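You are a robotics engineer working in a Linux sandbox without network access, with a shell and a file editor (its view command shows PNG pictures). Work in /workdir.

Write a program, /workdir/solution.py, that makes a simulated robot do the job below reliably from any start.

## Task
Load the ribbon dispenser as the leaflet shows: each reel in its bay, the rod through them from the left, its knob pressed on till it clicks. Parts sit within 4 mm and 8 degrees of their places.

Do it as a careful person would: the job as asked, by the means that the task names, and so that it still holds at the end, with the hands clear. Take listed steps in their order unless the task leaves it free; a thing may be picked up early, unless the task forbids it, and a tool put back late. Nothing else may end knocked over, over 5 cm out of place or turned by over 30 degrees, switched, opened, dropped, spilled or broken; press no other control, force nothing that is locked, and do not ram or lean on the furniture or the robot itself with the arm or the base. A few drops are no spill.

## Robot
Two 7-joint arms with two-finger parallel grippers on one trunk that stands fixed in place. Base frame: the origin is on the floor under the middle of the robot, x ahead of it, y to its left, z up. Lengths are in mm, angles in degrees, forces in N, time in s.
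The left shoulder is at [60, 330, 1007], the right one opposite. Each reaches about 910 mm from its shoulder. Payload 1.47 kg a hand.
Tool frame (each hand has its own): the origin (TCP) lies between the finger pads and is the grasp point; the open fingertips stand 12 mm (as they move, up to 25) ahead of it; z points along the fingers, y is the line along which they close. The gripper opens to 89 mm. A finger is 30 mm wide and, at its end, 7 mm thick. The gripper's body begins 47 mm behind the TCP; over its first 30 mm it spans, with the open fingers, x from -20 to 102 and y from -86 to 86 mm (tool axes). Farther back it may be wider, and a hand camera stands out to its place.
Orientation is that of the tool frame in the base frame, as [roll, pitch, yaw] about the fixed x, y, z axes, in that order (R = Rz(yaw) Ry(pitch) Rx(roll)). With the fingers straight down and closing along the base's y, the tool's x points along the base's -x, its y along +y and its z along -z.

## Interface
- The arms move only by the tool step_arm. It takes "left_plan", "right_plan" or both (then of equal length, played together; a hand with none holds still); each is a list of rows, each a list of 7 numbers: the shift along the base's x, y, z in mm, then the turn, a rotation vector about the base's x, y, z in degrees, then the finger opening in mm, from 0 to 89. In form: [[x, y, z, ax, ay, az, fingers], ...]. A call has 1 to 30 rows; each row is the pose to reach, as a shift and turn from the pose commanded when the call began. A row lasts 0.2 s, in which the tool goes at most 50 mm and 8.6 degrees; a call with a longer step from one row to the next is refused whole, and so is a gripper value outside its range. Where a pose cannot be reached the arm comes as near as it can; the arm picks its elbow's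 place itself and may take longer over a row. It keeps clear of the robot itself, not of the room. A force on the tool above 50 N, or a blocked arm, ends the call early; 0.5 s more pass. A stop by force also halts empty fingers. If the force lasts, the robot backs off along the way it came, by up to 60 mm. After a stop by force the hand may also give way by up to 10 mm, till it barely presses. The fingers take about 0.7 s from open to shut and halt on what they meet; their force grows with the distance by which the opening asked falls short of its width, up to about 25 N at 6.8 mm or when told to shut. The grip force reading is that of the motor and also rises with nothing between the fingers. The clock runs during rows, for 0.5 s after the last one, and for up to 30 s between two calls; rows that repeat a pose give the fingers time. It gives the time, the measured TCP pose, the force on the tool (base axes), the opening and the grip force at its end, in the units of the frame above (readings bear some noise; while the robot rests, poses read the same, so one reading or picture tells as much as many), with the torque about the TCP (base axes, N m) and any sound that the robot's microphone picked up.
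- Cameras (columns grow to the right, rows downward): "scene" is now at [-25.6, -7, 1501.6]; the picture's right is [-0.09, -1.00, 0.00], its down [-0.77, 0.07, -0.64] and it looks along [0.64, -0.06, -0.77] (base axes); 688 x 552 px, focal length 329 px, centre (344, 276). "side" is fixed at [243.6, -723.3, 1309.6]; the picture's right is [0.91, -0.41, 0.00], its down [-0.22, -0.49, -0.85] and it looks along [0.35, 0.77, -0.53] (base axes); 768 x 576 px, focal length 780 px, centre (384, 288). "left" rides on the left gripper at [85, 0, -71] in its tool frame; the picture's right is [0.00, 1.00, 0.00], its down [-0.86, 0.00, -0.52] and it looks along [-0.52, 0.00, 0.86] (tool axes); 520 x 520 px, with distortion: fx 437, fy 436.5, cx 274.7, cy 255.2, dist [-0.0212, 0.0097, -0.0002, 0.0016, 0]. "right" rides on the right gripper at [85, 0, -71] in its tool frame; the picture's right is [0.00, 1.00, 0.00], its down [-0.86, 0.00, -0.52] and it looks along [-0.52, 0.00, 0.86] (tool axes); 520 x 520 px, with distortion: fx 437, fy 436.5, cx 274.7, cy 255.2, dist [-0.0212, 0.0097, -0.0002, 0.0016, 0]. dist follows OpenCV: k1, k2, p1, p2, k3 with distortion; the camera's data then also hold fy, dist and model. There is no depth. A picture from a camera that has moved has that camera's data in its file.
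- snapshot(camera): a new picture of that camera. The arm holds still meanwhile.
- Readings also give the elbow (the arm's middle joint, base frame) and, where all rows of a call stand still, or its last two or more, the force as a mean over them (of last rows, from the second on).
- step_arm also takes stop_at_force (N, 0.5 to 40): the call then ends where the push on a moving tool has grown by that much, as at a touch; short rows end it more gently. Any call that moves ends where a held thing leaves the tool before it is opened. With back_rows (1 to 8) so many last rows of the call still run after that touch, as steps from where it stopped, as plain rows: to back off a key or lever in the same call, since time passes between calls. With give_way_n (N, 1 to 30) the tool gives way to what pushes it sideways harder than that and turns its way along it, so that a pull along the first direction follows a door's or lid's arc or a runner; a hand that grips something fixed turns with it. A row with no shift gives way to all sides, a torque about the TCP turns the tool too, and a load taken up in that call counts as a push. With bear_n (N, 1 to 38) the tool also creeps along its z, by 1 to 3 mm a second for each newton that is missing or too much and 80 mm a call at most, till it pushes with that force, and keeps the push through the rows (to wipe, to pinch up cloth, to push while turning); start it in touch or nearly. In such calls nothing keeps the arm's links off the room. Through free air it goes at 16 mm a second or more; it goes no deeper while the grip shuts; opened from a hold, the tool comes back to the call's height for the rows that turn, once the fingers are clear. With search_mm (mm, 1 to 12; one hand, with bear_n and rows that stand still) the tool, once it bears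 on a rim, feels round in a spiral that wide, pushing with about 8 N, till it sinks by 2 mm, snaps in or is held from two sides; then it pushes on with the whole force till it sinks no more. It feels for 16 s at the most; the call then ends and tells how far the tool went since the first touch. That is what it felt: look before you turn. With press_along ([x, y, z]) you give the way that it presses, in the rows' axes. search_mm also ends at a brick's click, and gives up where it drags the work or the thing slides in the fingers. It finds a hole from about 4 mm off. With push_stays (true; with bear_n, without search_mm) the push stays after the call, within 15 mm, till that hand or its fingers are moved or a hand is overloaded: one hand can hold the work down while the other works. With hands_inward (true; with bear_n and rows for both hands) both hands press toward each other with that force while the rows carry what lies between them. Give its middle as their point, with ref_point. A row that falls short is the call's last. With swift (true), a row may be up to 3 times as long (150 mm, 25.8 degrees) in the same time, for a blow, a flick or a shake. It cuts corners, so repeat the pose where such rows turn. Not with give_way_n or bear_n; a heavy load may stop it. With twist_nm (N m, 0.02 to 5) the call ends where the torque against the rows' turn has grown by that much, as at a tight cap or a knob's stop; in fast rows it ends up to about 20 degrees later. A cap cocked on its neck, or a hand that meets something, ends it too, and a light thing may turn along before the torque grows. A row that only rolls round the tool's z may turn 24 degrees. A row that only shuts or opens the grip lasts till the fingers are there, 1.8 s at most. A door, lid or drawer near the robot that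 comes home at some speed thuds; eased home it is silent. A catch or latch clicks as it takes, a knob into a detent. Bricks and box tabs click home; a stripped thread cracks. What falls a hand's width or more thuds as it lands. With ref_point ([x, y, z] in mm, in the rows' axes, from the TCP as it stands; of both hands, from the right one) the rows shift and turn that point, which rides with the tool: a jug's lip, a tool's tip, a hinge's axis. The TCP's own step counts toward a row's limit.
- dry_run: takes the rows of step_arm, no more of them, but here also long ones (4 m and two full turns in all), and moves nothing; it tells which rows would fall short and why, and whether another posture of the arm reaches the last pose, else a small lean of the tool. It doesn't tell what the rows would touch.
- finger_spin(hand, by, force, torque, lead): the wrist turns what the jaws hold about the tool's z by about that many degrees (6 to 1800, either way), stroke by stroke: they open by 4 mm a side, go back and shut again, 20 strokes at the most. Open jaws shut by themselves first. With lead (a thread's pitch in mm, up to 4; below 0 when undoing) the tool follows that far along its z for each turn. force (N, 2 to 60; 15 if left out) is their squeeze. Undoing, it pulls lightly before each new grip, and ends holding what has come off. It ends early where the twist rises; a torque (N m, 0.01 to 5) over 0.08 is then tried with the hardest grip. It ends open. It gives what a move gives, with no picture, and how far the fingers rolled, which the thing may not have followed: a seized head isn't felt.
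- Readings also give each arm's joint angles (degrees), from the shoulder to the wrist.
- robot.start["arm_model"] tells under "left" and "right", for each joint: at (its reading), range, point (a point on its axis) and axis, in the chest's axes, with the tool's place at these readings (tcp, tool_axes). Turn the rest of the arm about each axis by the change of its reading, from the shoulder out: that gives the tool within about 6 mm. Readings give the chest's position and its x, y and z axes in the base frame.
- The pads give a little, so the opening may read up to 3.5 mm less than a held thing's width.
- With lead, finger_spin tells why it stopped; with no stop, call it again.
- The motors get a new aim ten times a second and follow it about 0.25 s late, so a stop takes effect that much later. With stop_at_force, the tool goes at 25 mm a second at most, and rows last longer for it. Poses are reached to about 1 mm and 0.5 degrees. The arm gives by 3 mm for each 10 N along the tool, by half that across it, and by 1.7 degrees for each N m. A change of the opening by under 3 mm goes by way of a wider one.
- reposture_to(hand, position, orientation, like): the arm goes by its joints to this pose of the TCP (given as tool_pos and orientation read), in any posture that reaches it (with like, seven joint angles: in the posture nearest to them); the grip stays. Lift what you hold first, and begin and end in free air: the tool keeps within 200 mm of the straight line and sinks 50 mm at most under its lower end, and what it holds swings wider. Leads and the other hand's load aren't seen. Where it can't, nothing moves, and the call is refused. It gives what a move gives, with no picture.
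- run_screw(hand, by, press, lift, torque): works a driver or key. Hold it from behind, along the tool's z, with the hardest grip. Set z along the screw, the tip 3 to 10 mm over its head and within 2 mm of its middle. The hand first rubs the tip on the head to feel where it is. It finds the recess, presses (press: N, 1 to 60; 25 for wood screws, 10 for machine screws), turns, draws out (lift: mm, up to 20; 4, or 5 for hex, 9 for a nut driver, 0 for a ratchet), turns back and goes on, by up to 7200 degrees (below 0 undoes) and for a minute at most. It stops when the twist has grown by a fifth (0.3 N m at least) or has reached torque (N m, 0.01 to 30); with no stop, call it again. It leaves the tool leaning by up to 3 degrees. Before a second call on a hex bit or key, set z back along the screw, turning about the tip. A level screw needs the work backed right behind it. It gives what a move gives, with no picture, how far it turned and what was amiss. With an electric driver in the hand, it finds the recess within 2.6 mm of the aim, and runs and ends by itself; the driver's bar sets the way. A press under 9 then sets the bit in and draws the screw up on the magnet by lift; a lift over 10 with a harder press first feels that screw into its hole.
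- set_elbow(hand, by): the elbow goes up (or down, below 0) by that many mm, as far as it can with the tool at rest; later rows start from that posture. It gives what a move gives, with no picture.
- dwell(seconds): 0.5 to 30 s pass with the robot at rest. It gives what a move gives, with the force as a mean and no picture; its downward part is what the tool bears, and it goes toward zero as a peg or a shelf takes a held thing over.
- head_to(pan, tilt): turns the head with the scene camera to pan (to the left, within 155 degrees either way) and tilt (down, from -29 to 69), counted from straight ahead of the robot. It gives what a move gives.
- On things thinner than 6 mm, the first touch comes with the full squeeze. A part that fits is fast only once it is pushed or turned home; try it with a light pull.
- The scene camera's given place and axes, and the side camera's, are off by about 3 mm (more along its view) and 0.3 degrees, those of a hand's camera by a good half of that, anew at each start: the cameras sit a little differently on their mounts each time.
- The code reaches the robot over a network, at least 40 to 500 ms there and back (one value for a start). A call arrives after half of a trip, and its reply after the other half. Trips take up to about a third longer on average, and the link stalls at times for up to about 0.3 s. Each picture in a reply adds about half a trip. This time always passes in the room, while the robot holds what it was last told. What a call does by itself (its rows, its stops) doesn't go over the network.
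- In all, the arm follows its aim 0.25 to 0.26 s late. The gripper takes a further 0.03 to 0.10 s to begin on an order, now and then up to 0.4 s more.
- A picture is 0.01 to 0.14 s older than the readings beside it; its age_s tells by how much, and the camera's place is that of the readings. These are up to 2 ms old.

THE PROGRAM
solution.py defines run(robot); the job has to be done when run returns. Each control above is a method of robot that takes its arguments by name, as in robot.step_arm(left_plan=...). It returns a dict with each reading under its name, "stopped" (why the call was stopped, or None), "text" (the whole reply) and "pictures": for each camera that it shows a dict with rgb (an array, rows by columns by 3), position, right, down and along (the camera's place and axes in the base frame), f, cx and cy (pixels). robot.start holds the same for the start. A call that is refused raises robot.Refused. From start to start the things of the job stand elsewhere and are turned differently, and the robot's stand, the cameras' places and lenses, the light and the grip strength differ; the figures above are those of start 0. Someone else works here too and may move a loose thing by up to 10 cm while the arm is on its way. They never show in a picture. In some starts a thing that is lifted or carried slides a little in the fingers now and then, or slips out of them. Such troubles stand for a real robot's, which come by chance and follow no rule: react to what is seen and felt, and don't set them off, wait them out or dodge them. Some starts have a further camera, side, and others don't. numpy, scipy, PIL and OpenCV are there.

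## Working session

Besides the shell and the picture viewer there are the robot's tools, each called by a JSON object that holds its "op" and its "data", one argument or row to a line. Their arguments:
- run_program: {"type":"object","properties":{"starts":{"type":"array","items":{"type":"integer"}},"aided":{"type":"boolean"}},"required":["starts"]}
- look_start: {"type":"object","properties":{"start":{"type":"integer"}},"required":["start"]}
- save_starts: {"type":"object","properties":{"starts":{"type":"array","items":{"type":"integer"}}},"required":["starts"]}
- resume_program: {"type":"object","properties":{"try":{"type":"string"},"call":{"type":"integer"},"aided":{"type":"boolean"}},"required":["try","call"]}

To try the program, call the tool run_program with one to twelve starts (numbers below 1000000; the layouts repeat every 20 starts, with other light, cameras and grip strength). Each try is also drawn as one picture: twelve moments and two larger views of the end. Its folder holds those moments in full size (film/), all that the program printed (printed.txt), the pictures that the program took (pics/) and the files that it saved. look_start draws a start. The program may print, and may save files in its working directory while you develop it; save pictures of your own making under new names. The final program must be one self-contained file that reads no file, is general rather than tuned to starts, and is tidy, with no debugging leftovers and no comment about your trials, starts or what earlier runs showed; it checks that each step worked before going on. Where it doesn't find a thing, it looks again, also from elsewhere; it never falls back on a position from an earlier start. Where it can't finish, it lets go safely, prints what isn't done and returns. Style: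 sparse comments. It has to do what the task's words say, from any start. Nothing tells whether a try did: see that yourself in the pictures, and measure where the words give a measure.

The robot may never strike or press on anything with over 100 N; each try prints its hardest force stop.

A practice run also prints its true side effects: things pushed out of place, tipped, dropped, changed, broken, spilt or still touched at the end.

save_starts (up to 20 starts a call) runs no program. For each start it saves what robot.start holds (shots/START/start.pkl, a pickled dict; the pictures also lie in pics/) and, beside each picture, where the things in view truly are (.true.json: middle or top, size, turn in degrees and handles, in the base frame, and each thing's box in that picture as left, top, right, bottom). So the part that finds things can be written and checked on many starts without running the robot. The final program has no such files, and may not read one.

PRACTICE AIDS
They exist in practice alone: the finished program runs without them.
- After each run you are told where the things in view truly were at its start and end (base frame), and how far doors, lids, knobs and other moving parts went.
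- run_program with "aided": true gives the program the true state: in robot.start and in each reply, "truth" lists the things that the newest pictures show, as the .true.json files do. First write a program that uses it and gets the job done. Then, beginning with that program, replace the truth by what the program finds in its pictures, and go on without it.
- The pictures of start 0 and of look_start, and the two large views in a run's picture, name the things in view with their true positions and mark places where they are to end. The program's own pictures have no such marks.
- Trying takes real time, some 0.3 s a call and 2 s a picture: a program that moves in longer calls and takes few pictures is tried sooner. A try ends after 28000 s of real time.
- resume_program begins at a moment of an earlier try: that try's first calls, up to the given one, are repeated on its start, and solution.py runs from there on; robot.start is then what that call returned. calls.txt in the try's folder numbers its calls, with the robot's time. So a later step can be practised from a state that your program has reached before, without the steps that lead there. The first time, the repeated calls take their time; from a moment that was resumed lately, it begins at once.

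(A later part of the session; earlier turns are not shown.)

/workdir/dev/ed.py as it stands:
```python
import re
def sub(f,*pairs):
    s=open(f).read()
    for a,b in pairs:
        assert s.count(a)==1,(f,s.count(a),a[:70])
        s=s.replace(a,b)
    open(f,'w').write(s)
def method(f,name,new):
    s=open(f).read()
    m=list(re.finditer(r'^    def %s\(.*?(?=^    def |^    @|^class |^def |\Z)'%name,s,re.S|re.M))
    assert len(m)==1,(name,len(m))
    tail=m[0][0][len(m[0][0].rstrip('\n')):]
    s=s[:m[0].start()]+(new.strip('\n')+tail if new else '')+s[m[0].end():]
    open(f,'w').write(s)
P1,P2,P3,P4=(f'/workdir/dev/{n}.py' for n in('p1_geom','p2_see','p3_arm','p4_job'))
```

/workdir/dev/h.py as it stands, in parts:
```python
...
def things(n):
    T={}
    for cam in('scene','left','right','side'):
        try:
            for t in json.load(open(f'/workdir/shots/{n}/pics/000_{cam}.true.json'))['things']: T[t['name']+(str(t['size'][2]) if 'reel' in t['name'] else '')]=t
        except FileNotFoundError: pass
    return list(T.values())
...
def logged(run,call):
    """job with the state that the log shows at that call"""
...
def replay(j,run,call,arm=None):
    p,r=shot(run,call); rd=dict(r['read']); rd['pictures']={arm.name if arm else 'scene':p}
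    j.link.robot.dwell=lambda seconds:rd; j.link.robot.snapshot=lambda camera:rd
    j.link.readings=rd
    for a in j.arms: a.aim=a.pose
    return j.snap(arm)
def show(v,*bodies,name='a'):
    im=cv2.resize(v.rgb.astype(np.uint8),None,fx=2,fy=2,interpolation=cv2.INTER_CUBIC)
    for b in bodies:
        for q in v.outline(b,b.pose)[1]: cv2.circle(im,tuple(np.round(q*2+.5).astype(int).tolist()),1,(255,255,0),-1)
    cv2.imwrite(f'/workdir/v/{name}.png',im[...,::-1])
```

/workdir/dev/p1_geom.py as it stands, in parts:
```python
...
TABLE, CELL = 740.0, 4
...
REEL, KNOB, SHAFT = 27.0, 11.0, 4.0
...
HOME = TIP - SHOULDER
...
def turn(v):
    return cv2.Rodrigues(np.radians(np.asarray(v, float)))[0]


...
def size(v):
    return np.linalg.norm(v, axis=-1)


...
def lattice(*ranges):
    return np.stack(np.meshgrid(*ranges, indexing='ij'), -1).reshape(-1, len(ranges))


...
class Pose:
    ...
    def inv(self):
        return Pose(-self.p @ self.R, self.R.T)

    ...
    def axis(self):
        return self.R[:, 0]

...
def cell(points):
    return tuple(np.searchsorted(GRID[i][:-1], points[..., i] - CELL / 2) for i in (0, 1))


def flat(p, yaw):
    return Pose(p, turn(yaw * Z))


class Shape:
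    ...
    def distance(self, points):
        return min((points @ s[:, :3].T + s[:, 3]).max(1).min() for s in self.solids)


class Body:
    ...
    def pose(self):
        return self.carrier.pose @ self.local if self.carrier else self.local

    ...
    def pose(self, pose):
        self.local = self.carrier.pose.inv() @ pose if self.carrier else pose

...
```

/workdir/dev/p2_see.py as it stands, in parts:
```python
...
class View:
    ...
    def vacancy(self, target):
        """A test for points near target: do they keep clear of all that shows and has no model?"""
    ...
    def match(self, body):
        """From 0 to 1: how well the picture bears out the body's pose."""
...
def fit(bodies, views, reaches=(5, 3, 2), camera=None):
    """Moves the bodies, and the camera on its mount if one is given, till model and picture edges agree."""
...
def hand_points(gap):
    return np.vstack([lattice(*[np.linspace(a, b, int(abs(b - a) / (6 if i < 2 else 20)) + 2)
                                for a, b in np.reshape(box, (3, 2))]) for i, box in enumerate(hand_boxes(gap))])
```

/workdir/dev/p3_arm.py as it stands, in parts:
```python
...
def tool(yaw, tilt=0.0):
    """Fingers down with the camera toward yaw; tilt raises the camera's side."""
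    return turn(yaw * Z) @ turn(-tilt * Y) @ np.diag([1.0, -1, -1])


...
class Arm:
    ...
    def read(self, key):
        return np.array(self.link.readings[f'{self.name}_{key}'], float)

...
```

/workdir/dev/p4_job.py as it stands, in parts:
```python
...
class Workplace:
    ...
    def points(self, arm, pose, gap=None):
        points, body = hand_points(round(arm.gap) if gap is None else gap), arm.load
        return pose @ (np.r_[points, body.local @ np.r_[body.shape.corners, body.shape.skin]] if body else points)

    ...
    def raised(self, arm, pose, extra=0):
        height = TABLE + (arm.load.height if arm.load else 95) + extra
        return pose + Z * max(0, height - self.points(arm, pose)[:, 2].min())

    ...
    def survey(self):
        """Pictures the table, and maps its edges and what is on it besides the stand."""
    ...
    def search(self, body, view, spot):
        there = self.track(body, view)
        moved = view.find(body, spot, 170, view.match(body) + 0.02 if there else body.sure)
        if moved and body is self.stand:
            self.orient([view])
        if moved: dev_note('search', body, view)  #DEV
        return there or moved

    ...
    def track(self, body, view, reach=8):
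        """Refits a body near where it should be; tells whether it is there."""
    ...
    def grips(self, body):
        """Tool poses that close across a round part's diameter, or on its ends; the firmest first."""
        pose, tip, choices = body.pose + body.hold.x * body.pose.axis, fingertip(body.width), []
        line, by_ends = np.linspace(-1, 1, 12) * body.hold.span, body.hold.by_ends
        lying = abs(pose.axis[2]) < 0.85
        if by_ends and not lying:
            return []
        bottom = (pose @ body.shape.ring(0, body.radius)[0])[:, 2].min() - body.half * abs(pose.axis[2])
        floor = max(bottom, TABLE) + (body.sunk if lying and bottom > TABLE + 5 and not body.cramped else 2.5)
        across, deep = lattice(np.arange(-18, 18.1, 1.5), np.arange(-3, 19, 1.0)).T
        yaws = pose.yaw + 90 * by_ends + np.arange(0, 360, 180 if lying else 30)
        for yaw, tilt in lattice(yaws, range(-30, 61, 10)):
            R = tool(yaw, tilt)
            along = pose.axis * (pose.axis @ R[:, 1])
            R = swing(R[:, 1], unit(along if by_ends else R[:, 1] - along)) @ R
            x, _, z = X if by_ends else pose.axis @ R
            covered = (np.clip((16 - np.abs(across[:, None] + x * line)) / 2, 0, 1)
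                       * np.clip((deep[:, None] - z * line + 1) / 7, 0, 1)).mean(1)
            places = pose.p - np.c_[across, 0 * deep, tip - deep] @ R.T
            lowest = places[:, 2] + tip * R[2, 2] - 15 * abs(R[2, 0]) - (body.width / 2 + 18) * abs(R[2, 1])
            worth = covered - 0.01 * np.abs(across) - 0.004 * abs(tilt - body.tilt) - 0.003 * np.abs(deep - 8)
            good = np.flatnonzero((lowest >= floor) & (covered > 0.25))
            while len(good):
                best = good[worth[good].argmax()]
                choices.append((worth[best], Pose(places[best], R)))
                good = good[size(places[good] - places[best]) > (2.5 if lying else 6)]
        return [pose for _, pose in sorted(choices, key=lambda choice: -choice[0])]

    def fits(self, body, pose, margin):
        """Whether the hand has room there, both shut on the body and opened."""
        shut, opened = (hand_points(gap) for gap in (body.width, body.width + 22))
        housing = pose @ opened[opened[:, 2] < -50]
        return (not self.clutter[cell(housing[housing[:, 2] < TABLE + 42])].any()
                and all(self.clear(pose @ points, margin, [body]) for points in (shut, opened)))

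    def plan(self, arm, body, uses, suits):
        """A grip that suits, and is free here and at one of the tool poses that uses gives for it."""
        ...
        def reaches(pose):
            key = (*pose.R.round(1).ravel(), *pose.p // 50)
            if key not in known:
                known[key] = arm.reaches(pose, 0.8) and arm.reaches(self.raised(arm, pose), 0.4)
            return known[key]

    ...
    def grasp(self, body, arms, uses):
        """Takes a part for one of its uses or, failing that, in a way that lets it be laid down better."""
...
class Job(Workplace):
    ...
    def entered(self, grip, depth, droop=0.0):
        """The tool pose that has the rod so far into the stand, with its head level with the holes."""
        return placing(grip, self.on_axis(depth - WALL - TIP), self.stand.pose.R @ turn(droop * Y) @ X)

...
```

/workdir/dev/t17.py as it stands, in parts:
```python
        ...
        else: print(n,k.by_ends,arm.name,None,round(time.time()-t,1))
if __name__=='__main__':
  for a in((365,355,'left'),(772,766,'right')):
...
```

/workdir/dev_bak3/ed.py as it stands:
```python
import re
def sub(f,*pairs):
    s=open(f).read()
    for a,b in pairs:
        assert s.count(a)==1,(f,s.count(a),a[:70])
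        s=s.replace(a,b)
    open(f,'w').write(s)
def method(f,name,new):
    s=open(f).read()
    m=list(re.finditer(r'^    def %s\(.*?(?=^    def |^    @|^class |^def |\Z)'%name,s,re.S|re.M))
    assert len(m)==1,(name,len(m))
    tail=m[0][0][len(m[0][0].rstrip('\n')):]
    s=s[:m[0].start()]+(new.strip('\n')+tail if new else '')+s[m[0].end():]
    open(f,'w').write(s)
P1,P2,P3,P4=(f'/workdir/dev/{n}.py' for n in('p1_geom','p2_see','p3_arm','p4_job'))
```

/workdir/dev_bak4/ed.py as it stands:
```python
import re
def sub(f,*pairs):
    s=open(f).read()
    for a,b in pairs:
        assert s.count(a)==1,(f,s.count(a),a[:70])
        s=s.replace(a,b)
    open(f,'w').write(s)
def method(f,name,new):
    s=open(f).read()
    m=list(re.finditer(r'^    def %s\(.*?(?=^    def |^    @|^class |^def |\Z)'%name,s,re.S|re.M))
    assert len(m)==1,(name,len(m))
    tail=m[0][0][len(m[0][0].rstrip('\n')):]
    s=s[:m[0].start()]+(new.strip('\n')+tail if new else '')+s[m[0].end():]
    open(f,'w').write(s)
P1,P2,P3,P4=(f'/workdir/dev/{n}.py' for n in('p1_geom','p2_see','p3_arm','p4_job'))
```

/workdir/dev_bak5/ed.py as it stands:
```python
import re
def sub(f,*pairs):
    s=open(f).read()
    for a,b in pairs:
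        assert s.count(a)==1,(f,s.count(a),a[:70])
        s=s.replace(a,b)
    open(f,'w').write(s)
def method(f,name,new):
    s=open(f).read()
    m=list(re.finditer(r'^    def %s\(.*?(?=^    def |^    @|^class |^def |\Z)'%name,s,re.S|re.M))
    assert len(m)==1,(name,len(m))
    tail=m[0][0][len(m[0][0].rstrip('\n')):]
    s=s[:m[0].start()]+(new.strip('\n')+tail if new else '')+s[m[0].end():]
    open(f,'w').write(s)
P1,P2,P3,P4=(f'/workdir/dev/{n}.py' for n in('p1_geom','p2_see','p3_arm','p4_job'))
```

```bash
cd /workdir; for r in runs/028*; do echo == $r; grep -E "^(EXP|TROUBLE)" $r/log.txt | sed 's/TROUBLE //;s/EXP //;s/Hold(x=//;s/, span.*)//' | tr '\n' ';'; echo; done; grep -n -B6 -A6 "force" runs/028_start17/log.txt | grep -v "stop_at" | grep -B6 -A4 -i "50" | cut -c1-230 | head -40
```

```text
== runs/028_start0
take right stand None False;take left rod 0 False;held for use 0;[-27.  81.  34.] end [-1 13  8];dropped;take left rod 0 False;held for use 1;[-42.  59.  34.] end [-48  -4   8];dropped;take left rod 62 False;take left rod 0 False;held for use 2;[-69. 114.  34.] end [-68  50  12];dropped;take left rod 0 True;held for use 3;[-67.  62.  34.] end [-53  -4   8];dropped;take left rod 62 False;take left rod 0 False;held for use 4;
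== runs/028_start1
take left stand None False;take left rod 0 False;held for use 0;[-66.  50.  34.] end [-13 -32   8];dropped;no hand can grip the rod;no hand can grip the rod;no hand can grip the rod;no hand can grip the rod;no hand can grip the rod;no hand can grip the rod;
== runs/028_start11
take right stand None False;take left rod 0 False;held for use 0;[-59.  56.  34.] end [-24 -10   8];dropped;the rod cannot be gripped as planned;the rod is not where it was;no hand can grip the rod;take left rod 112 False;take left rod 0 False;held for use 1;[-35. 106.  34.] end [-36  41   8];dropped;take left rod 0 False;held for use 2;[-31.  47.  34.] end [-59 -17   8];dropped;take left rod 112 False;take left rod 0 False;held for use 3;[-70.  41.  34.] end [-37 -37   8];dropped;the rod cannot be gripped as planned;take left rod 112 False;take left rod 0 False;held for use 4;
== runs/028_start15
take right stand None False;take left rod 0 False;held for use 0;[-39.  16.  34.] end [-41 -48   8];dropped;take left rod 0 False;the rod slipped out of the fingers;take left rod 0 False;take left rod 0 False;held for use 1;[-60. 110.  34.] end [10 28  8];dropped;take left rod 0 False;the rod slipped out of the fingers;take left rod 0 False;held for use 2;the rod slipped out of the fingers;take left rod 62 False;the rod slipped out of the fingers;take left rod 112 False;the rod slipped out of the fingers;take left rod 112 False;take left rod 0 False;held for use 3;[-60. -23.  34.] end [-40 -93   8];dropped;no hand can grip the rod;
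== runs/028_start16
take right stand None False;take left rod 0 False;held for use 0;[-50.  59.  34.] end [-37  -2  12];dropped;take left rod 0 True;held for use 1;[-34.  21.  34.] end [-21 -48   8];dropped;no hand can grip the rod;no hand can grip the rod;no hand can grip the rod;the rod was not found;no hand can grip the rod;no hand can grip the rod;
== runs/028_start17
take right stand None False;the stand slipped out of the fingers;take left rod 0 False;held for use 0;[-64.  62.  34.] end [-5 -7  8];dropped;take left rod 0 False;held for use 1;[-37. 105.  34.] end [-56  39   8];dropped;take left rod 112 False;the fingers missed the rod;take left rod 0 True;the rod slipped out of the fingers;the rod cannot be gripped as planned;take left rod 0 False;held for use 2;[-64. -32.  34.] end [-29 -97   8];dropped;no hand can grip the rod;no hand can grip the rod;
== runs/028_start2
take left rod 0 False;held for use 0;[-31. 102.  34.] end [-15  35   8];dropped;take left rod 0 False;held for use 1;[-35. 122.  34.] end [-2 53  8];dropped;take left rod 0 False;held for use 2;[-67.  38.  34.] end [-13 -27   8];dropped;take left rod 0 False;take left rod 0 False;held for use 3;[-47. 113.  34.] end [-68  46  16];dropped;take left rod 0 False;held for use 4;
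== runs/028_start4
the stand is not where it was;take right stand None False;take left rod 0 False;held for use 0;[-56. 118.  34.] end [-57  54  12];dropped;take left rod 0 True;held for use 1;[-46.  26.  34.] end [-58 -39   8];dropped;the rod is not where it was;take left rod 62 False;take left rod 0 False;held for use 2;[-25.  64.  34.] end [-28   0   8];dropped;take left rod 0 False;take left rod 0 False;held for use 3;the rod slipped out of the fingers;no hand can grip the rod;no hand can grip the rod;no hand can grip the rod;
28-  24 None snapshot right {'taken': ''} cpu 10
29-track stand [ 573.27 -117.57  740.  ] yaw -44.21 pitch -0.00 match [0.54]  ([574.0, -118.0, 774.0], -44.0, 0)
30-  25 60.3 right n4 [ -0.3   0.5 -40.2   0.1  -0.1   0.1  89. ]  -> [572.6, -117.0, 818.1] F [-0.32, 0.11, -0.22] gap 88.7 J [  19  107 -105]  
31-  26 62.9 right n9 [  0.   0. -35.   0.   0.   0.  89.] 5 -> [573.3, -117.9, 783.4] F [-0.4, -0.8, 0.5] gap 88.7 J [  18  108 -104]  
32-EXP take right stand None False
33-  27 64.7 right n3 [0. 0. 0. 0. 0. 0. 0.]  -> [573.1, -117.9, 783.7] F [0.06, -0.08, 0.56] gap 60.3 J [  18  108 -104]  
34:  28 68.1 right n12 [ -2.9  45.3   8.    0.   -0.  -45.9   0. ]  -> [572.5, -68.9, 799.8] F [-1.63, -2.12, 9.7] gap 0.0 J [ 10 103 -58] stopped in row 12 (right hand): the force on the tool passed its limit at 50 N (the reading
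35-  29 69.5 dwell  {'stops so far': '1, the hardest at 50 N'} cpu 10
36-  30 71.5 right n3 [ 0.  0.  0.  0.  0.  0. 80.]  -> [572.5, -69.5, 798.9] F [-0.23, 0.0, 0.2] gap 80.2 J [ 10 103 -58]  {'stops so far': '1, the hardest at 50 N'}
37-TROUBLE the stand slipped out of the fingers
38-  31 72.9 left n3 [ 0.5 -0.2  0.   0.1  0.  -0.2 89. ]  -> [350.1, 429.9, 1030.0] F [0.5, -0.05, -0.17] gap 88.8 J [  1 137 -90]  {'stops so far': '1, the hardest at 50 N'}
39-  32 74.4 right n3 [ 0.  -0.7 -0.9 -0.1 -0.  -0.  80. ]  -> [572.5, -70.6, 799.0] F [0.31, 0.21, -0.17] gap 80.2 J [ 10 103 -58]  {'stops so far': '1, the hardest at 50 N'}
40-  33 76.0 right n4 [ 0.   0.  52.1  0.  -0.  -0.  80. ]  -> [572.5, -70.7, 851.1] F [-0.02, 0.25, -0.03] gap 80.2 J [ 11 101 -59]  {'stops so far': '1, the hardest at 50 N'}
--
190-  140 380.9 left n7 [ -0.2  -0.3 -31.3   0.    0.    0.   44. ] 6 -> [637.1, 227.1, 815.9] F [-0.3, -0.5, 0.5] gap 44.2 J [ -6  99 -80]  {'stops so far': '1, the hardest at 50 N'}
191-  141 382.2 dwell  {'stops so far': '1, the hardest at 50 N'} cpu 97
192-  142 None snapshot left {'taken': ''} cpu 97
193-track rod [637.02 217.57 752.51] yaw -86.64 pitch -3.13 match [0.66]  ([641.0, 155.0, 748.0], -179.0, 93)
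194-pick rod [636.99 217.71 752.13] yaw -86.62 pitch -2.64 match [0.65 0.57]  ([641.0, 155.0, 748.0], -179.0, 93)
195-  143 384.6 left n3 [ -0.5  -2.2 -14.5   0.1   0.1  -0.   44. ]  -> [636.1, 225.6, 801.6] F [-0.06, 0.15, 0.06] gap 44.2 J [ -6  99 -80]  {'stops so far': '1, the hardest at 50 N'}
196:  144 387.4 left n9 [  0.4  -0.4 -32.5   0.    0.    0.   44. ] 4 -> [636.3, 224.8, 771.6] F [0.4, 0.4, 0.9] gap 44.2 J [ -6 100 -80] stopped in row 9 (left hand): the force on the tool changed by as much as was asked; the com
197-  145 388.6 left n2 [ 0.2  0.3 -1.7  0.1  0.  -0.  44. ]  -> [636.7, 224.8, 771.4] F [-2.7, -0.3, 3.0] gap 44.7 J [ -6  99 -80]  {'stops so far': '1, the hardest at 50 N'}
198-  146 390.0 left n3 [ 0.2 -0.3  3.5 -0.1  0.2  0.  44. ]  -> [636.6, 224.8, 773.3] F [-0.15, 0.1, -0.18] gap 44.7 J [ -6  99 -80]  {'stops so far': '1, the hardest at 50 N'}
199-EXP take left rod Hold(x=0, span=11, width=22, by_ends=False) True
200-  147 391.7 left n3 [0. 0. 0. 0. 0. 0. 0.]  -> [637.1, 224.6, 773.6] F [0.02, 0.11, 0.06] gap 21.5 J [ -6  99 -79]  {'stops so far': '1, the hardest at 50 N'}
201-  148 393.1 left n3 [ 0.  0. 10. -0.  0.  0.  0.]  -> [636.9, 224.8, 782.3] F [0.13, -0.49, -0.26] gap 21.5 J [ -6  99 -79]  {'stops so far': '1, the hardest at 50 N'}
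202-  149 395.4 dwell  {'stops so far': '1, the hardest at 50 N'} cpu 98
```

```bash
cd /workdir; cp dev_bak5/final_v1.py solution.py; python - <<'E'
import glob,cv2,numpy as np
ims=[]
for s,k in ((1,-1),(1,-2),(4,-1),(15,-1),(16,-1),(17,-1)):
    f=sorted(glob.glob(f'runs/028_start{s}/o*_rod.jpg'))
    im=cv2.resize(cv2.imread(f[k]),(520,520)); cv2.putText(im,str(s),(10,30),0,1,(0,0,255),2); ims.append(im)
cv2.imwrite('/tmp/m.png',np.vstack([np.hstack(ims[:3]),np.hstack(ims[3:])]))
E
for s in 1 4 15 16 17; do echo == $s; grep -E "^leaflet" runs/028_start$s/log.txt; grep -E "^(search|track) rod" runs/028_start$s/log.txt | tail -1; done; grep -h "^leaflet" runs/02[0-8]_start{0,1,2,4,11,15,16,17}/log.txt | sort -k3,3 -k4,4 | cut -c17-80 | column -c 200; ls dev; grep -h -o "leaflet middle[^;]*" -r runs/028*/ 2>/dev/null | head -3
```

```text
== 1
leaflet leaflet [633.95  24.17 740.  ] yaw -86.52 pitch 0.00 match [0.66]  
search rod [639.23 258.59 749.3 ] yaw -117.88 pitch -4.13 match [0.6]  ([608.0, 202.0, 748.0], 154.0, 93)
== 4
leaflet leaflet [756.92 -47.77 740.  ] yaw -89.95 pitch 0.00 match [0.76]  
search rod [780.36 231.76 749.75] yaw -116.86 pitch -4.59 match [0.51]  ([750.0, 175.0, 748.0], 144.0, 93)
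== 15
leaflet leaflet [708.76 -90.51 740.  ] yaw -89.61 pitch -0.00 match [0.69]  
search rod [681.37  88.27 748.65] yaw -101.28 pitch -4.67 match [0.55]  ([667.0, 26.0, 748.0], -11.0, 93)
== 16
leaflet leaflet [787.77  42.58 740.  ] yaw -87.74 pitch -0.00 match [0.73]  
search rod [770.64 265.15 749.55] yaw -100.31 pitch -2.66 match [0.5]  ([759.0, 204.0, 748.0], -10.0, 93)
== 17
leaflet leaflet [696.94 -94.46 740.  ] yaw -89.91 pitch 0.00 match [0.81]  
track rod [678.04  82.16 750.7 ] yaw -99.57 pitch -2.91 match [0.61]  ([668.0, 19.0, 748.0], -45.0, 93)
base.py
build.py
cal0.pkl
chaos.py
chaos2.py
chk.py
ed.py
exp1.py
exp2.py
exp3.py
fit1.py
fit2.py
fit3.py
fit4.py
fitdims.py
h.py
l.py
m.py
p0_dev.py
p1_geom.py
p2_see.py
p3_arm.py
p4_job.py
par1.pkl
par2.pkl
resume.py
sum.py
t1.py
t10.py
t11.py
t12.py
t13.py
t14.py
t15.py
t16.py
t17.py
t18.py
t19.py
t2.py
t20.py
t21.py
t22.py
t23.py
t24.py
t3.py
t4.py
t5.py
t6.py
t7.py
t8.py
t9.py
tu.py
u.pybash: column: command not found
```

View /tmp/m.png

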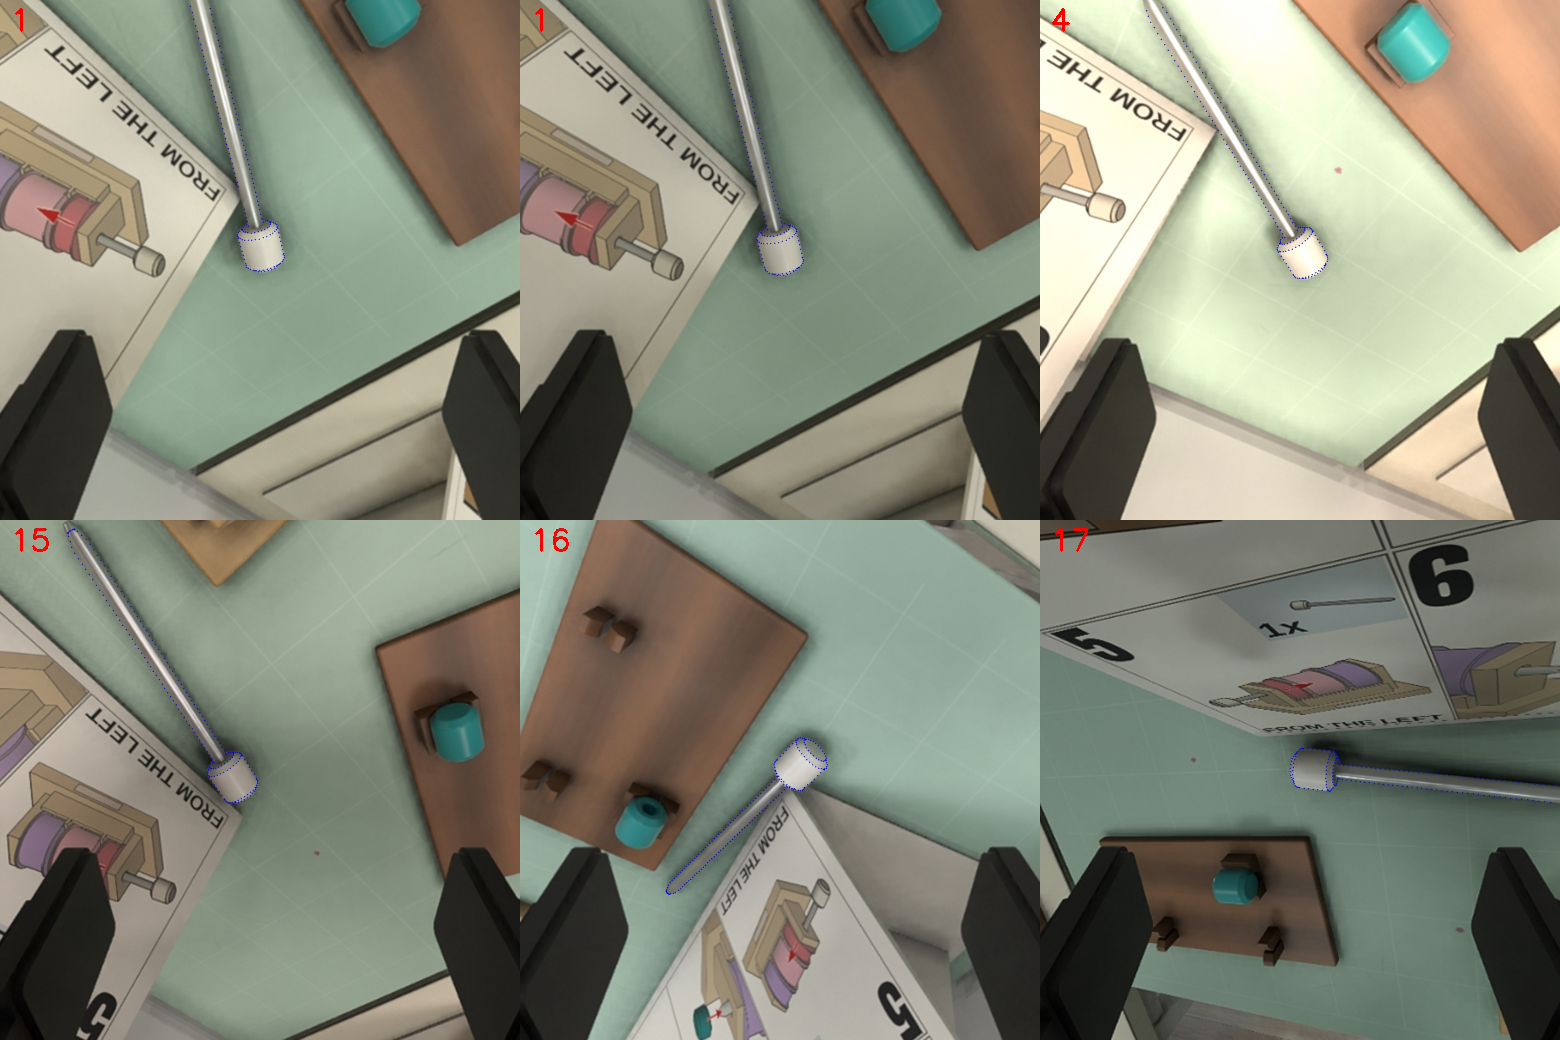

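```bash
cd /workdir/dev; cat h.py; echo ------; cat t24.py; echo -----; cat resume.py | head -40; grep -h "^leaflet" ../runs/02[0-8]_start{0,1,2,4,11,15,16,17}/log.txt | cut -c17-60 | sort -u | tr '\n' ';' | cut -c1-3000
```

```text
import sys; sys.path.insert(0,'/workdir/dev')
import os; os.chdir('/workdir/v')
import builtins, pickle, json, time
import numpy as np
for n in ('dev_call','dev_note','dev_print','dev_image','dev_trouble'): setattr(builtins,n,lambda *a,**k:None)
from p4_job import *
np.set_printoptions(suppress=True,linewidth=200,precision=1)
class Fake:
    class Refused(Exception): pass
    def __init__(s,n): s.start=pickle.load(open(f'/workdir/shots/{n}/start.pkl','rb'))
    def snapshot(s,camera): return s.start
def things(n):
    T={}
    for cam in('scene','left','right','side'):
        try:
            for t in json.load(open(f'/workdir/shots/{n}/pics/000_{cam}.true.json'))['things']: T[t['name']+(str(t['size'][2]) if 'reel' in t['name'] else '')]=t
        except FileNotFoundError: pass
    return list(T.values())
def world(n):
    from tu import truth
    j=Job(Fake(n)); T=things(n)
    for b in j.bodies: b.local=truth(T,b)
    v=j.snap.__func__
    hands=[(hand_shape(a.gap,10),a.pose) for a in j.arms]
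    p=j.link.readings['pictures']['scene']; j.overview=View(p,Camera(),camera_pose(p),j.bodies,hands)
    if not j.leaflet.local: j.overview.find_leaflet(j.leaflet,j.stand.pose.p+150*X)
    return j

import glob,re
def shot(run,call):
    d=glob.glob(f'/workdir/runs/{run}')[0]
    snaps=[int(l.split()[0]) for l in open(d+'/calls.txt') if 'snapshot' in l]
    f=[x for x in sorted(glob.glob(d+'/pics/*.png')) if not os.path.basename(x).startswith('000')][snaps.index(call)]
    p=json.load(open(f[:-3]+'json')); p['rgb']=cv2.imread(f)[...,::-1].copy()
    return p,json.load(open(f'{d}/read{call:03d}.json'))
def logged(run,call):
    """job with the state that the log shows at that call"""
    d=glob.glob(f'/workdir/runs/{run}')[0]
    j=Job(Fake(int(d.split('start')[1])%20)); num=lambda s:np.array(s.split(),float)
    order=[]
    for l in open(d+'/log.txt'):
        if l.startswith('  '):
            if int(l.split()[0])>call: break
            if 'snapshot' in l: cam=l.split()[3]
            continue
        m=re.search(r'(stand|red reel|pink reel|purple reel|rod|knob|leaflet) \[([^\]]*)\] yaw (\S+) pitch (\S+) match \[([^\]]*)\](.*)',l)
        if not m: continue
        if l.startswith('calibrate'):
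            a=getattr(j,cam); a.camera=Camera(); a.camera.error=Pose().nudged(num(l[l.index('[')+1:l.index(']')]))
        b=[b for b in j.bodies if b.name==m[1]][0]
        if num(m[5]).min()<0.33: continue
        b.carrier=None; b.local=Pose(num(m[2]),turn(float(m[3])*Z)@turn(-float(m[4])*Y))
        if l.startswith('verify'): b.ride(j.stand)
    return j
def replay(j,run,call,arm=None):
    p,r=shot(run,call); rd=dict(r['read']); rd['pictures']={arm.name if arm else 'scene':p}
    j.link.robot.dwell=lambda seconds:rd; j.link.robot.snapshot=lambda camera:rd
    j.link.readings=rd
    for a in j.arms: a.aim=a.pose
    return j.snap(arm)
def show(v,*bodies,name='a'):
    im=cv2.resize(v.rgb.astype(np.uint8),None,fx=2,fy=2,interpolation=cv2.INTER_CUBIC)
    for b in bodies:
        for q in v.outline(b,b.pose)[1]: cv2.circle(im,tuple(np.round(q*2+.5).astype(int).tolist()),1,(255,255,0),-1)
    cv2.imwrite(f'/workdir/v/{name}.png',im[...,::-1])
------
from h import *
ims=[]
for run,call,arm in (('023_start0',675,'right'),('023_start1',505,'right'),('023_start14',313,'right')):
    j=logged(run,call-1); b=j.reels[2]; a=getattr(j,arm)
    b.carrier=None; b.local=None; j.clutter=np.zeros((len(GRID[0]),len(GRID[1])),bool)
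    v=replay(j,run,call,a); t=time.time()
    ok=j.search(b,v,j.stand.pose@(40,0,35))
    print(ok,v.best,b.local and (j.stand.pose.inv()@b.pose.p,b.pose.axis),time.time()-t)
    show(v,*([b] if ok else []),name='t'); ims.append(cv2.resize(cv2.imread('t.png'),(520,520),interpolation=cv2.INTER_AREA))
    if ok:
        b.hold=b.holds[0]
        seats=lambda grip:[placing(grip, j.stand.pose @ b.place.p + Z, side * np.sign(grip.axis[0]) * j.stand.pose.axis) for side in (-1, 1)]
        p=j.plan(a,b,seats,lambda p:True); print('plan',p and p.p)
cv2.imwrite('a.png',np.hstack(ims))
-----
import sys,pickle,subprocess
n=int(sys.argv[1]); loaded=sys.argv[2]
subprocess.run(['python','/workdir/dev/build.py'])
st=pickle.load(open(f'/workdir/shots/{n}/start.pkl','rb'))
import numpy as np
am={h:{k:np.array(v).tolist() for k,v in m.items()} for h,m in st['arm_model'].items()}
s=open('/workdir/solution.py').read()
s=s.replace("    job = Job(robot)\n",f"    robot.start = dict(robot.dwell(seconds=0.5), arm_model={am})\n    job = Job(robot)\n    for b in job.bodies[1:1 + {loaded}]: b.carrier, b.local = job.stand, b.place\n")
s=s.replace("        for arm in self.arms:\n            arm.fingers(89)\n","        for b in self.loaded(): b.local = None\n        for arm in self.arms:\n            arm.fingers(89)\n")
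s=s.replace("                    self.stand.pose = flat((*spot[:2], TABLE), -90)\n","                    self.stand.pose = flat((*spot[:2], TABLE), -90)\n                    for b in self.loaded(): b.local = b.place\n")
open('/workdir/solution.py','w').write(s)
[ 696.38 -142.52  740.  ] yaw -90.23 pitch 0;[ 696.39 -142.52  740.  ] yaw -90.23 pitch 0;[ 696.59 -142.4   740.  ] yaw -90.32 pitch 0;[ 696.6 -142.4  740. ] yaw -90.32 pitch 0.00;[633.95  24.17 740.  ] yaw -86.52 pitch 0.00;[633.95  24.2  740.  ] yaw -86.54 pitch -0.0;[634.06  24.18 740.  ] yaw -86.49 pitch 0.00;[634.06  24.19 740.  ] yaw -86.49 pitch -0.0;[696.19 -94.39 740.  ] yaw -89.90 pitch -0.0;[696.94 -94.46 740.  ] yaw -89.91 pitch 0.00;[696.94 -94.47 740.  ] yaw -89.91 pitch 0.00;[697.79 -92.41 740.  ] yaw -89.81 pitch 0.00;[701.08 -89.73 740.  ] yaw -90.64 pitch 0.00;[701.26 -39.17 740.  ] yaw -90.06 pitch 0.00;[701.26 -39.19 740.  ] yaw -90.05 pitch 0.00;[701.28 -39.18 740.  ] yaw -90.05 pitch 0.00;[701.56 -39.32 740.  ] yaw -90.03 pitch 0.00;[708.64 -90.24 740.  ] yaw -89.85 pitch 0.00;[708.76 -90.51 740.  ] yaw -89.61 pitch -0.0;[712.3  -87.41 740.  ] yaw -90.62 pitch -0.0;[712.3  -87.42 740.  ] yaw -90.63 pitch -0.0;[756.51 -47.75 740.  ] yaw -89.94 pitch 0.00;[756.66 -47.51 740.  ] yaw -90.05 pitch -0.0;[756.66 -47.52 740.  ] yaw -90.04 pitch 0.00;[756.88 -47.71 740.  ] yaw -89.93 pitch -0.0;[756.92 -47.77 740.  ] yaw -89.95 pitch 0.00;[787.36  42.36 740.  ] yaw -87.67 pitch -0.0;[787.71  42.47 740.  ] yaw -87.75 pitch -0.0;[787.77  42.58 740.  ] yaw -87.74 pitch -0.0;
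```

```bash
cd /workdir/dev; cat tu.py; cat > t25.py <<'E'
from h import *
for n in range(20):
    T=[t for t in things(n) if t['name']=='leaflet' and abs(t['centre'][1])<250]
    print(n,T[0] if T and n<3 else (T[0]['centre'],T[0]['yaw']) if T else None)
for run in ('028_start1','028_start4','028_start15','028_start16','028_start17'):
    d=f'/workdir/runs/{run}'
    L=open(d+'/log.txt').read().splitlines()
    call=0
    for l in L:
        if l.startswith('  '):
            if 'snapshot' in l: call=int(l.split()[0]); cam=l.split()[3]
        elif re.match('(search|track) rod',l) and float(re.search(r'match \[([^\]]*)',l)[1])>0.45: last=call,cam
    j=logged(run,last[0]); a=getattr(j,last[1]); v=replay(j,run,last[0],a)
    b=j.leaflet; p0=b.pose; m0=v.match(b)
    fit([b],[v],(40,20,10,5,2))
    print(run,last,p0.p,round(p0.yaw,1),m0.round(2),'->',b.pose.p,round(b.pose.yaw,1),v.match(b))
    show(v,b,name=run)
cv2.imwrite('a.png',np.hstack([cv2.resize(cv2.imread(f'028_start{s}.png'),(400,400),interpolation=cv2.INTER_AREA) for s in (1,4,15,16,17)]))
E
python t25.py
```

```text
from u import *
from p2_see import *
import json,time
np.set_printoptions(suppress=True,linewidth=200,precision=2)
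def campose(p):
    return Pose(p['position'],Rotation.from_matrix(np.c_[p['right'],p['down'],p['along']]).as_matrix())
def toolpose(r,h): return Pose(r[h+'_tool_pos'],Rotation.from_euler('xyz',r[h+'_orientation'],degrees=True).as_matrix())
def mkview(p,cam,r,bodies,camera=None):
    hands=[(hand_shape(r[h+'_finger_gap'],6 if h==cam else 10),toolpose(r,h)) for h in('left','right')]
    return View(p,camera or Camera(cam!='scene'),campose(p),bodies,hands)
def truth(T,b):
    for t in T:
        n=t['name']
        if 'reel' in n: n={18:'red',34:'pink',26:'purple'}[t['size'][2]]+' reel'
        n={'ribbon dispenser stand':'stand','dispenser rod':'rod','rod knob':'knob'}.get(n,n)
        if n==b.name:
            c=np.array(t['centre']); y=t['yaw']
            if n=='stand': c[2]-=34
            if n=='rod': y-=32.5; c=c-63*turn(y*Z)@X
            if n=='leaflet': c=c-133*Z-97*turn(y*Z)@Y
            return flat(c,y)
def draw(v,bodies,s=2,crop=None):
    im=cv2.resize(v.rgb.astype(np.uint8),None,fx=s,fy=s,interpolation=cv2.INTER_CUBIC)
    U=[]
    for b in bodies:
        if b.local is None: continue
        uv=v.outline(b,b.pose)[1]; U.append(uv)
        for q in uv: cv2.circle(im,tuple(np.round((q+.5)*s-.5).astype(int).tolist()),1,(0,0,255) if b.name in('stand','leaflet','rod') else (255,255,0),-1)
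    if crop and U and len(np.vstack(U)):
        c=(np.vstack(U).min(0)+np.vstack(U).max(0))*s/2; a=np.clip(c-crop//2,0,v.extent*s-crop).astype(int); im=im[a[1]:a[1]+crop,a[0]:a[0]+crop]
    return im
0 None
1 {'name': 'leaflet', 'centre': [734.0, 26.0, 873.0], 'size': [420.0, 193.0, 265.0], 'yaw': -87.0, 'tilt': 0, 'foot_top_z': [740.0, 1005.0], 'box': [544, 140, 753, 501]}
2 None
3 None
4 None
5 None
6 None
7 ([744.0, -95.0, 873.0], -90.0)
8 None
9 ([794.0, -45.0, 873.0], -90.0)
10 None
11 None
12 ([845.0, -159.0, 873.0], -90.0)
13 None
14 None
15 ([794.0, -95.0, 873.0], -90.0)
16 None
17 ([794.0, -95.0, 873.0], -90.0)
18 None
19 None
028_start1 (154, 'left') [634.   24.2 740. ] -86.5 0.16 -> [639.7  22.4 740. ] -86.8 0.6950398242746202
028_start4 (300, 'left') [756.9 -47.8 740. ] -90.0 0.41 -> [750.5 -49.3 740. ] -89.9 0.7774732673518309
028_start15 (343, 'left') [708.8 -90.5 740. ] -89.6 0.34 -> [ 699.7 -102.5  740. ] -90.1 0.704443930446246
028_start16 (232, 'left') [787.8  42.6 740. ] -87.7 0.17 -> [779.5  30.9 740. ] -87.7 0.724637635238909
028_start17 (250, 'left') [696.9 -94.5 740. ] -89.9 0.39 -> [ 695.2 -121.5  740. ] -90.3 0.5410350787806087
```

```bash
cd /workdir/dev; cat > t26.py <<'E'
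from h import *
TR={1:((734,26),-87),4:((845,-50),-90),15:((794,-95),-90),16:((873,43),-88),17:((794,-95),-90),11:((794,-95),-90),2:((794,-45),-90)}
def state(run):
    d=f'/workdir/runs/{run}'
    L=open(d+'/log.txt').read().splitlines()
    for l in L:
        if l.startswith('  '):
            if 'snapshot' in l:
                call=int(l.split()[0]); cam=l.split()[3]
                if cam=='scene': scene=call
        elif re.match('(search|track) rod',l) and float(re.search(r'match \[([^\]]*)',l)[1])>0.45: last=call,cam,scene
    j=logged(run,last[0]); a=getattr(j,last[1])
    ov=replay(j,run,last[2]); j.park=lambda a:None; snap=j.snap; j.snap=lambda: ov; j.survey(); del j.snap
    v=replay(j,run,last[0],a)
    return j,v
def ways(j,v):
    body=j.rod; vacant=v.vacancy(body); out=[]
    uses=lambda grip: [j.entered(grip, HOME + 2)] if grip.axis[0] > 0 else []
    for body.hold in body.holds:
        g=j.grips(body); s=[]
        for body.cramped in (False,True):
            g=j.grips(body)
            f=[p for p in g if j.fits(body,p,2-body.cramped)]
            r=[p for p in f[:300] if any(a.reaches(p,0.8) and a.reaches(j.raised(a,p),0.4) for a in [j.left])]
            s.append((len(g),len(f),len(r)))
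        out.append((body.hold.x,s[1]))
    return out
if __name__=='__main__':
  for run in ('028_start1','028_start4','028_start15','028_start16','028_start17','027_start1'):
    j,v=state(run); n=int(run.split('start')[1])
    print(run,j.rod.pose.p,round(j.rod.pose.yaw)); print('  as is',ways(j,v))
    c,y=TR[n]; j.leaflet.pose=flat(np.r_[c,TABLE]-96.5*turn(y*Z)@Y,y)
    for j.leaflet.berth in (11,3): print('  true',j.leaflet.berth,ways(j,v))
E
time python t26.py
```

```text
028_start1 [639.2 258.6 749.3] -118
  as is [(0, (229, 0, 0)), (62, (14, 0, 0)), (112, (0, 0, 0))]
  true 11 [(0, (229, 0, 0)), (62, (14, 0, 0)), (112, (0, 0, 0))]
  true 3 [(0, (229, 2, 1)), (62, (14, 0, 0)), (112, (0, 0, 0))]
028_start4 [780.4 231.8 749.8] -117
  as is [(0, (259, 116, 0)), (62, (14, 0, 0)), (112, (0, 0, 0))]
  true 11 [(0, (259, 122, 0)), (62, (14, 0, 0)), (112, (0, 0, 0))]
  true 3 [(0, (259, 154, 0)), (62, (14, 0, 0)), (112, (0, 0, 0))]
028_start15 [681.4  88.3 748.6] -101
  as is [(0, (193, 0, 0)), (62, (2, 0, 0)), (112, (0, 0, 0))]
  true 11 [(0, (193, 0, 0)), (62, (2, 0, 0)), (112, (0, 0, 0))]
  true 3 [(0, (193, 0, 0)), (62, (2, 0, 0)), (112, (0, 0, 0))]
028_start16 [770.6 265.1 749.5] -100
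  as is [(0, (242, 0, 0)), (62, (32, 0, 0)), (112, (8, 0, 0))]
  true 11 [(0, (242, 0, 0)), (62, (32, 0, 0)), (112, (8, 0, 0))]
  true 3 [(0, (242, 0, 0)), (62, (32, 0, 0)), (112, (8, 0, 0))]
028_start17 [678.   82.2 750.7] -100
  as is [(0, (330, 0, 0)), (62, (72, 0, 0)), (112, (16, 0, 0))]
  true 11 [(0, (330, 0, 0)), (62, (72, 0, 0)), (112, (16, 0, 0))]
  true 3 [(0, (330, 0, 0)), (62, (72, 0, 0)), (112, (16, 8, 8))]
027_start1 [627.9 245.3 751.3] -114
  as is [(0, (367, 0, 0)), (62, (4, 0, 0)), (112, (0, 0, 0))]
  true 11 [(0, (367, 0, 0)), (62, (4, 0, 0)), (112, (0, 0, 0))]
  true 3 [(0, (367, 0, 0)), (62, (4, 0, 0)), (112, (0, 0, 0))]
real	0m42.603s
user	0m39.059s
sys	0m0.287s
```

```bash
cd /workdir/dev; python - <<'E'
from ed import *
sub(P4,("""        if by_ends and not lying:
            return []
""","""        if by_ends and not lying:
            return []
        pose.p[2] = max(pose.p[2], TABLE + SHAFT + 1)
"""),
("""        for yaw, tilt in lattice(yaws, range(-30, 61, 10)):
            R = tool(yaw, tilt)
""","""        leans = (0, -12, 12) if body.cramped and lying and not by_ends else (0,)
        for yaw, tilt, lean in lattice(yaws, range(-30, 61, 10), leans):
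            R = turn(lean * pose.axis) @ tool(yaw, tilt)
"""),
("""            worth = covered - 0.01 * np.abs(across) - 0.004 * abs(tilt - body.tilt) - 0.003 * np.abs(deep - 8)
""","""            awkward = 0.004 * abs(tilt - body.tilt) + 0.02 * abs(lean)
            worth = covered - awkward - 0.01 * np.abs(across) - 0.003 * np.abs(deep - 8)
"""))
E
cat > t27.py <<'E'
from t26 import *
for run in ('028_start1','028_start4','028_start15','028_start16','028_start17','027_start1','027_start2','027_start11','027_start15','027_start17'):
    j,v=state(run); n=int(run.split('start')[1])
    c,y=TR[n]; true=flat(np.r_[c,TABLE]-96.5*turn(y*Z)@Y,y); b=j.leaflet; p0=b.pose
    print(run,j.rod.pose.p,round(j.rod.pose.yaw)); print('  as is',b.pose.p-true.p,ways(j,v))
    ok=j.track(b,v,24); b.berth=2
    print('  refit',ok,round(v.match(b),2),b.pose.p-true.p,ways(j,v))
E
time python t27.py
```

```text
028_start1 [639.2 258.6 749.3] -118
  as is [-3.7  3.2  0. ] [(0, (229, 0, 0)), (62, (14, 0, 0)), (112, (16, 0, 0))]
  refit True 0.7 [2.  1.5 0. ] [(0, (229, 1, 0)), (62, (14, 0, 0)), (112, (16, 16, 16))]
028_start4 [780.4 231.8 749.8] -117
  as is [8.4 2.2 0. ] [(0, (275, 124, 8)), (62, (14, 0, 0)), (112, (18, 0, 0))]
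  refit True 0.78 [ 2.   0.7 -0. ] [(0, (275, 162, 8)), (62, (14, 0, 0)), (112, (18, 0, 0))]
028_start15 [681.4  88.3 748.6] -101
  as is [11.3  4.5  0. ] [(0, (193, 0, 0)), (62, (14, 0, 0)), (112, (18, 12, 12))]
  refit True 0.74 [ 7.7 -3.7 -0. ] [(0, (193, 0, 0)), (62, (14, 6, 6)), (112, (18, 18, 18))]
028_start16 [770.6 265.1 749.5] -100
  as is [11.2  2.9  0. ] [(0, (258, 0, 0)), (62, (32, 0, 0)), (112, (16, 0, 0))]
  refit True 0.69 [ 2.5  1.7 -0. ] [(0, (258, 0, 0)), (62, (32, 0, 0)), (112, (16, 0, 0))]
028_start17 [678.   82.2 750.7] -100
  as is [-0.6  0.5  0. ] [(0, (362, 0, 0)), (62, (72, 0, 0)), (112, (16, 0, 0))]
  refit True 0.56 [ -2.1 -10.9  -0. ] [(0, (362, 0, 0)), (62, (72, 0, 0)), (112, (16, 6, 6))]
027_start1 [627.9 245.3 751.3] -114
  as is [-3.6  3.2  0. ] [(0, (415, 0, 0)), (62, (16, 0, 0)), (112, (18, 2, 2))]
  refit True 0.55 [-5.7  3.1  0. ] [(0, (415, 0, 0)), (62, (16, 0, 0)), (112, (18, 18, 18))]
027_start2 [759.6 183.5 749.6] -164
  as is [4.1 5.7 0. ] [(0, (260, 0, 0)), (62, (14, 0, 0)), (112, (18, 9, 9))]
  refit True 0.66 [12.4  0.9  0. ] [(0, (260, 0, 0)), (62, (14, 0, 0)), (112, (18, 9, 9))]
027_start11 [773.9 193.4 751.3] -137
  as is [3.6 5.3 0. ] [(0, (398, 158, 20)), (62, (48, 0, 0)), (112, (16, 0, 0))]
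  refit True 0.76 [ 7.3  2.4 -0. ] [(0, (398, 246, 42)), (62, (48, 0, 0)), (112, (16, 0, 0))]
027_start15 [761.2 150.5 749.3] -155
  as is [11.1  4.8  0. ] [(0, (221, 0, 0)), (62, (14, 0, 0)), (112, (16, 7, 7))]
  refit True 0.73 [ 7.6 -0.3 -0. ] [(0, (221, 0, 0)), (62, (14, 0, 0)), (112, (16, 14, 14))]
027_start17 [783.9 182.6 750.1] -162
  as is [-0.6  0.5  0. ] [(0, (298, 2, 0)), (62, (14, 0, 0)), (112, (16, 0, 0))]
  refit True 0.73 [0.7 2.4 0. ] [(0, (298, 55, 4)), (62, (14, 0, 0)), (112, (16, 14, 14))]
real	1m11.355s
user	1m5.246s
sys	0m0.404s
```

```bash
cd /workdir/dev; python - <<'E'
from ed import *
method(P4,'clear','''
    def clear(self, points, margin, but=(), caution=1.0):
        for body in self.bodies:
            if body.local and body not in but and not body.held:
                near, needed = body.pose.inv() @ points, margin + caution * body.berth
                near = near[size(near) < size(body.shape.corners).max() + needed]
                if len(near) and body.shape.distance(near) < needed:
                    return False
        return points[:, 2].min() > TABLE + min(margin, 2)
''')
method(P4,'fits','''
    def fits(self, body, pose, margin):
        """Whether the hand has room there, both shut on the body and opened."""
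        shut, opened = (hand_points(gap) for gap in (body.width, body.width + 22))
        housing, caution = pose @ opened[opened[:, 2] < -50], 0.2 if body.cramped else 1
        return (not self.clutter[cell(housing[housing[:, 2] < TABLE + 42])].any()
                and all(self.clear(pose @ points, margin, [body], caution) for points in (shut, opened)))
''')
E
cat > t27.py <<'E'
from t26 import *
for run in ('028_start1','028_start4','028_start15','028_start16','028_start17','027_start1','027_start2','027_start11','027_start15','027_start17'):
    j,v=state(run); body=j.rod
    def pick(arm,body,view,uses):
        p=j.plan(arm,body,uses,lambda p:body.cramped or vacant((lambda q:q[q[:,2]<TABLE+30])(p@hand_points(body.width+22))))
        if p: print(run,arm.name,body.hold.x,body.cramped,p.p,p.R[:,2],round(time.time()-t))
        return bool(p)
    vacant=v.vacancy(body); j.pick=pick; j.examine=lambda *a:v; t=time.time()
    try: j.grasp(body,[j.left],lambda grip: [j.entered(grip, HOME + 2)] if grip.axis[0] > 0 else [])
    except Trouble as e: print(run,e,round(time.time()-t))
E
time python t27.py
```

```text
028_start1 left 112 True [587.  159.8 767.7] [ 0.  0. -1.] 12
028_start4 left 0 True [783.5 238.  770.3] [ 0.1  0.2 -1. ] 7
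028_start15 left 112 False [659.5 -21.2 767.7] [ 0.  0. -1.] 6
028_start16 no hand can grip the rod 33
028_start17 left 112 True [659.4 -28.1 767.7] [ 0.  0. -1.] 17
027_start1 left 112 False [578.6 135.6 767.7] [ 0.  0. -1.] 9
027_start2 left 112 False [652.2 153.5 767.7] [ 0.  0. -1.] 5
027_start11 left 0 True [778.1 197.3 770.5] [ 0.1  0.1 -1. ] 10
027_start15 left 112 False [660.  103.2 767.7] [ 0.  0. -1.] 5
027_start17 left 0 True [782.4 187.3 773.5] [ 0.1 -0.2 -1. ] 9
real	1m59.243s
user	1m52.278s
sys	0m0.309s
```

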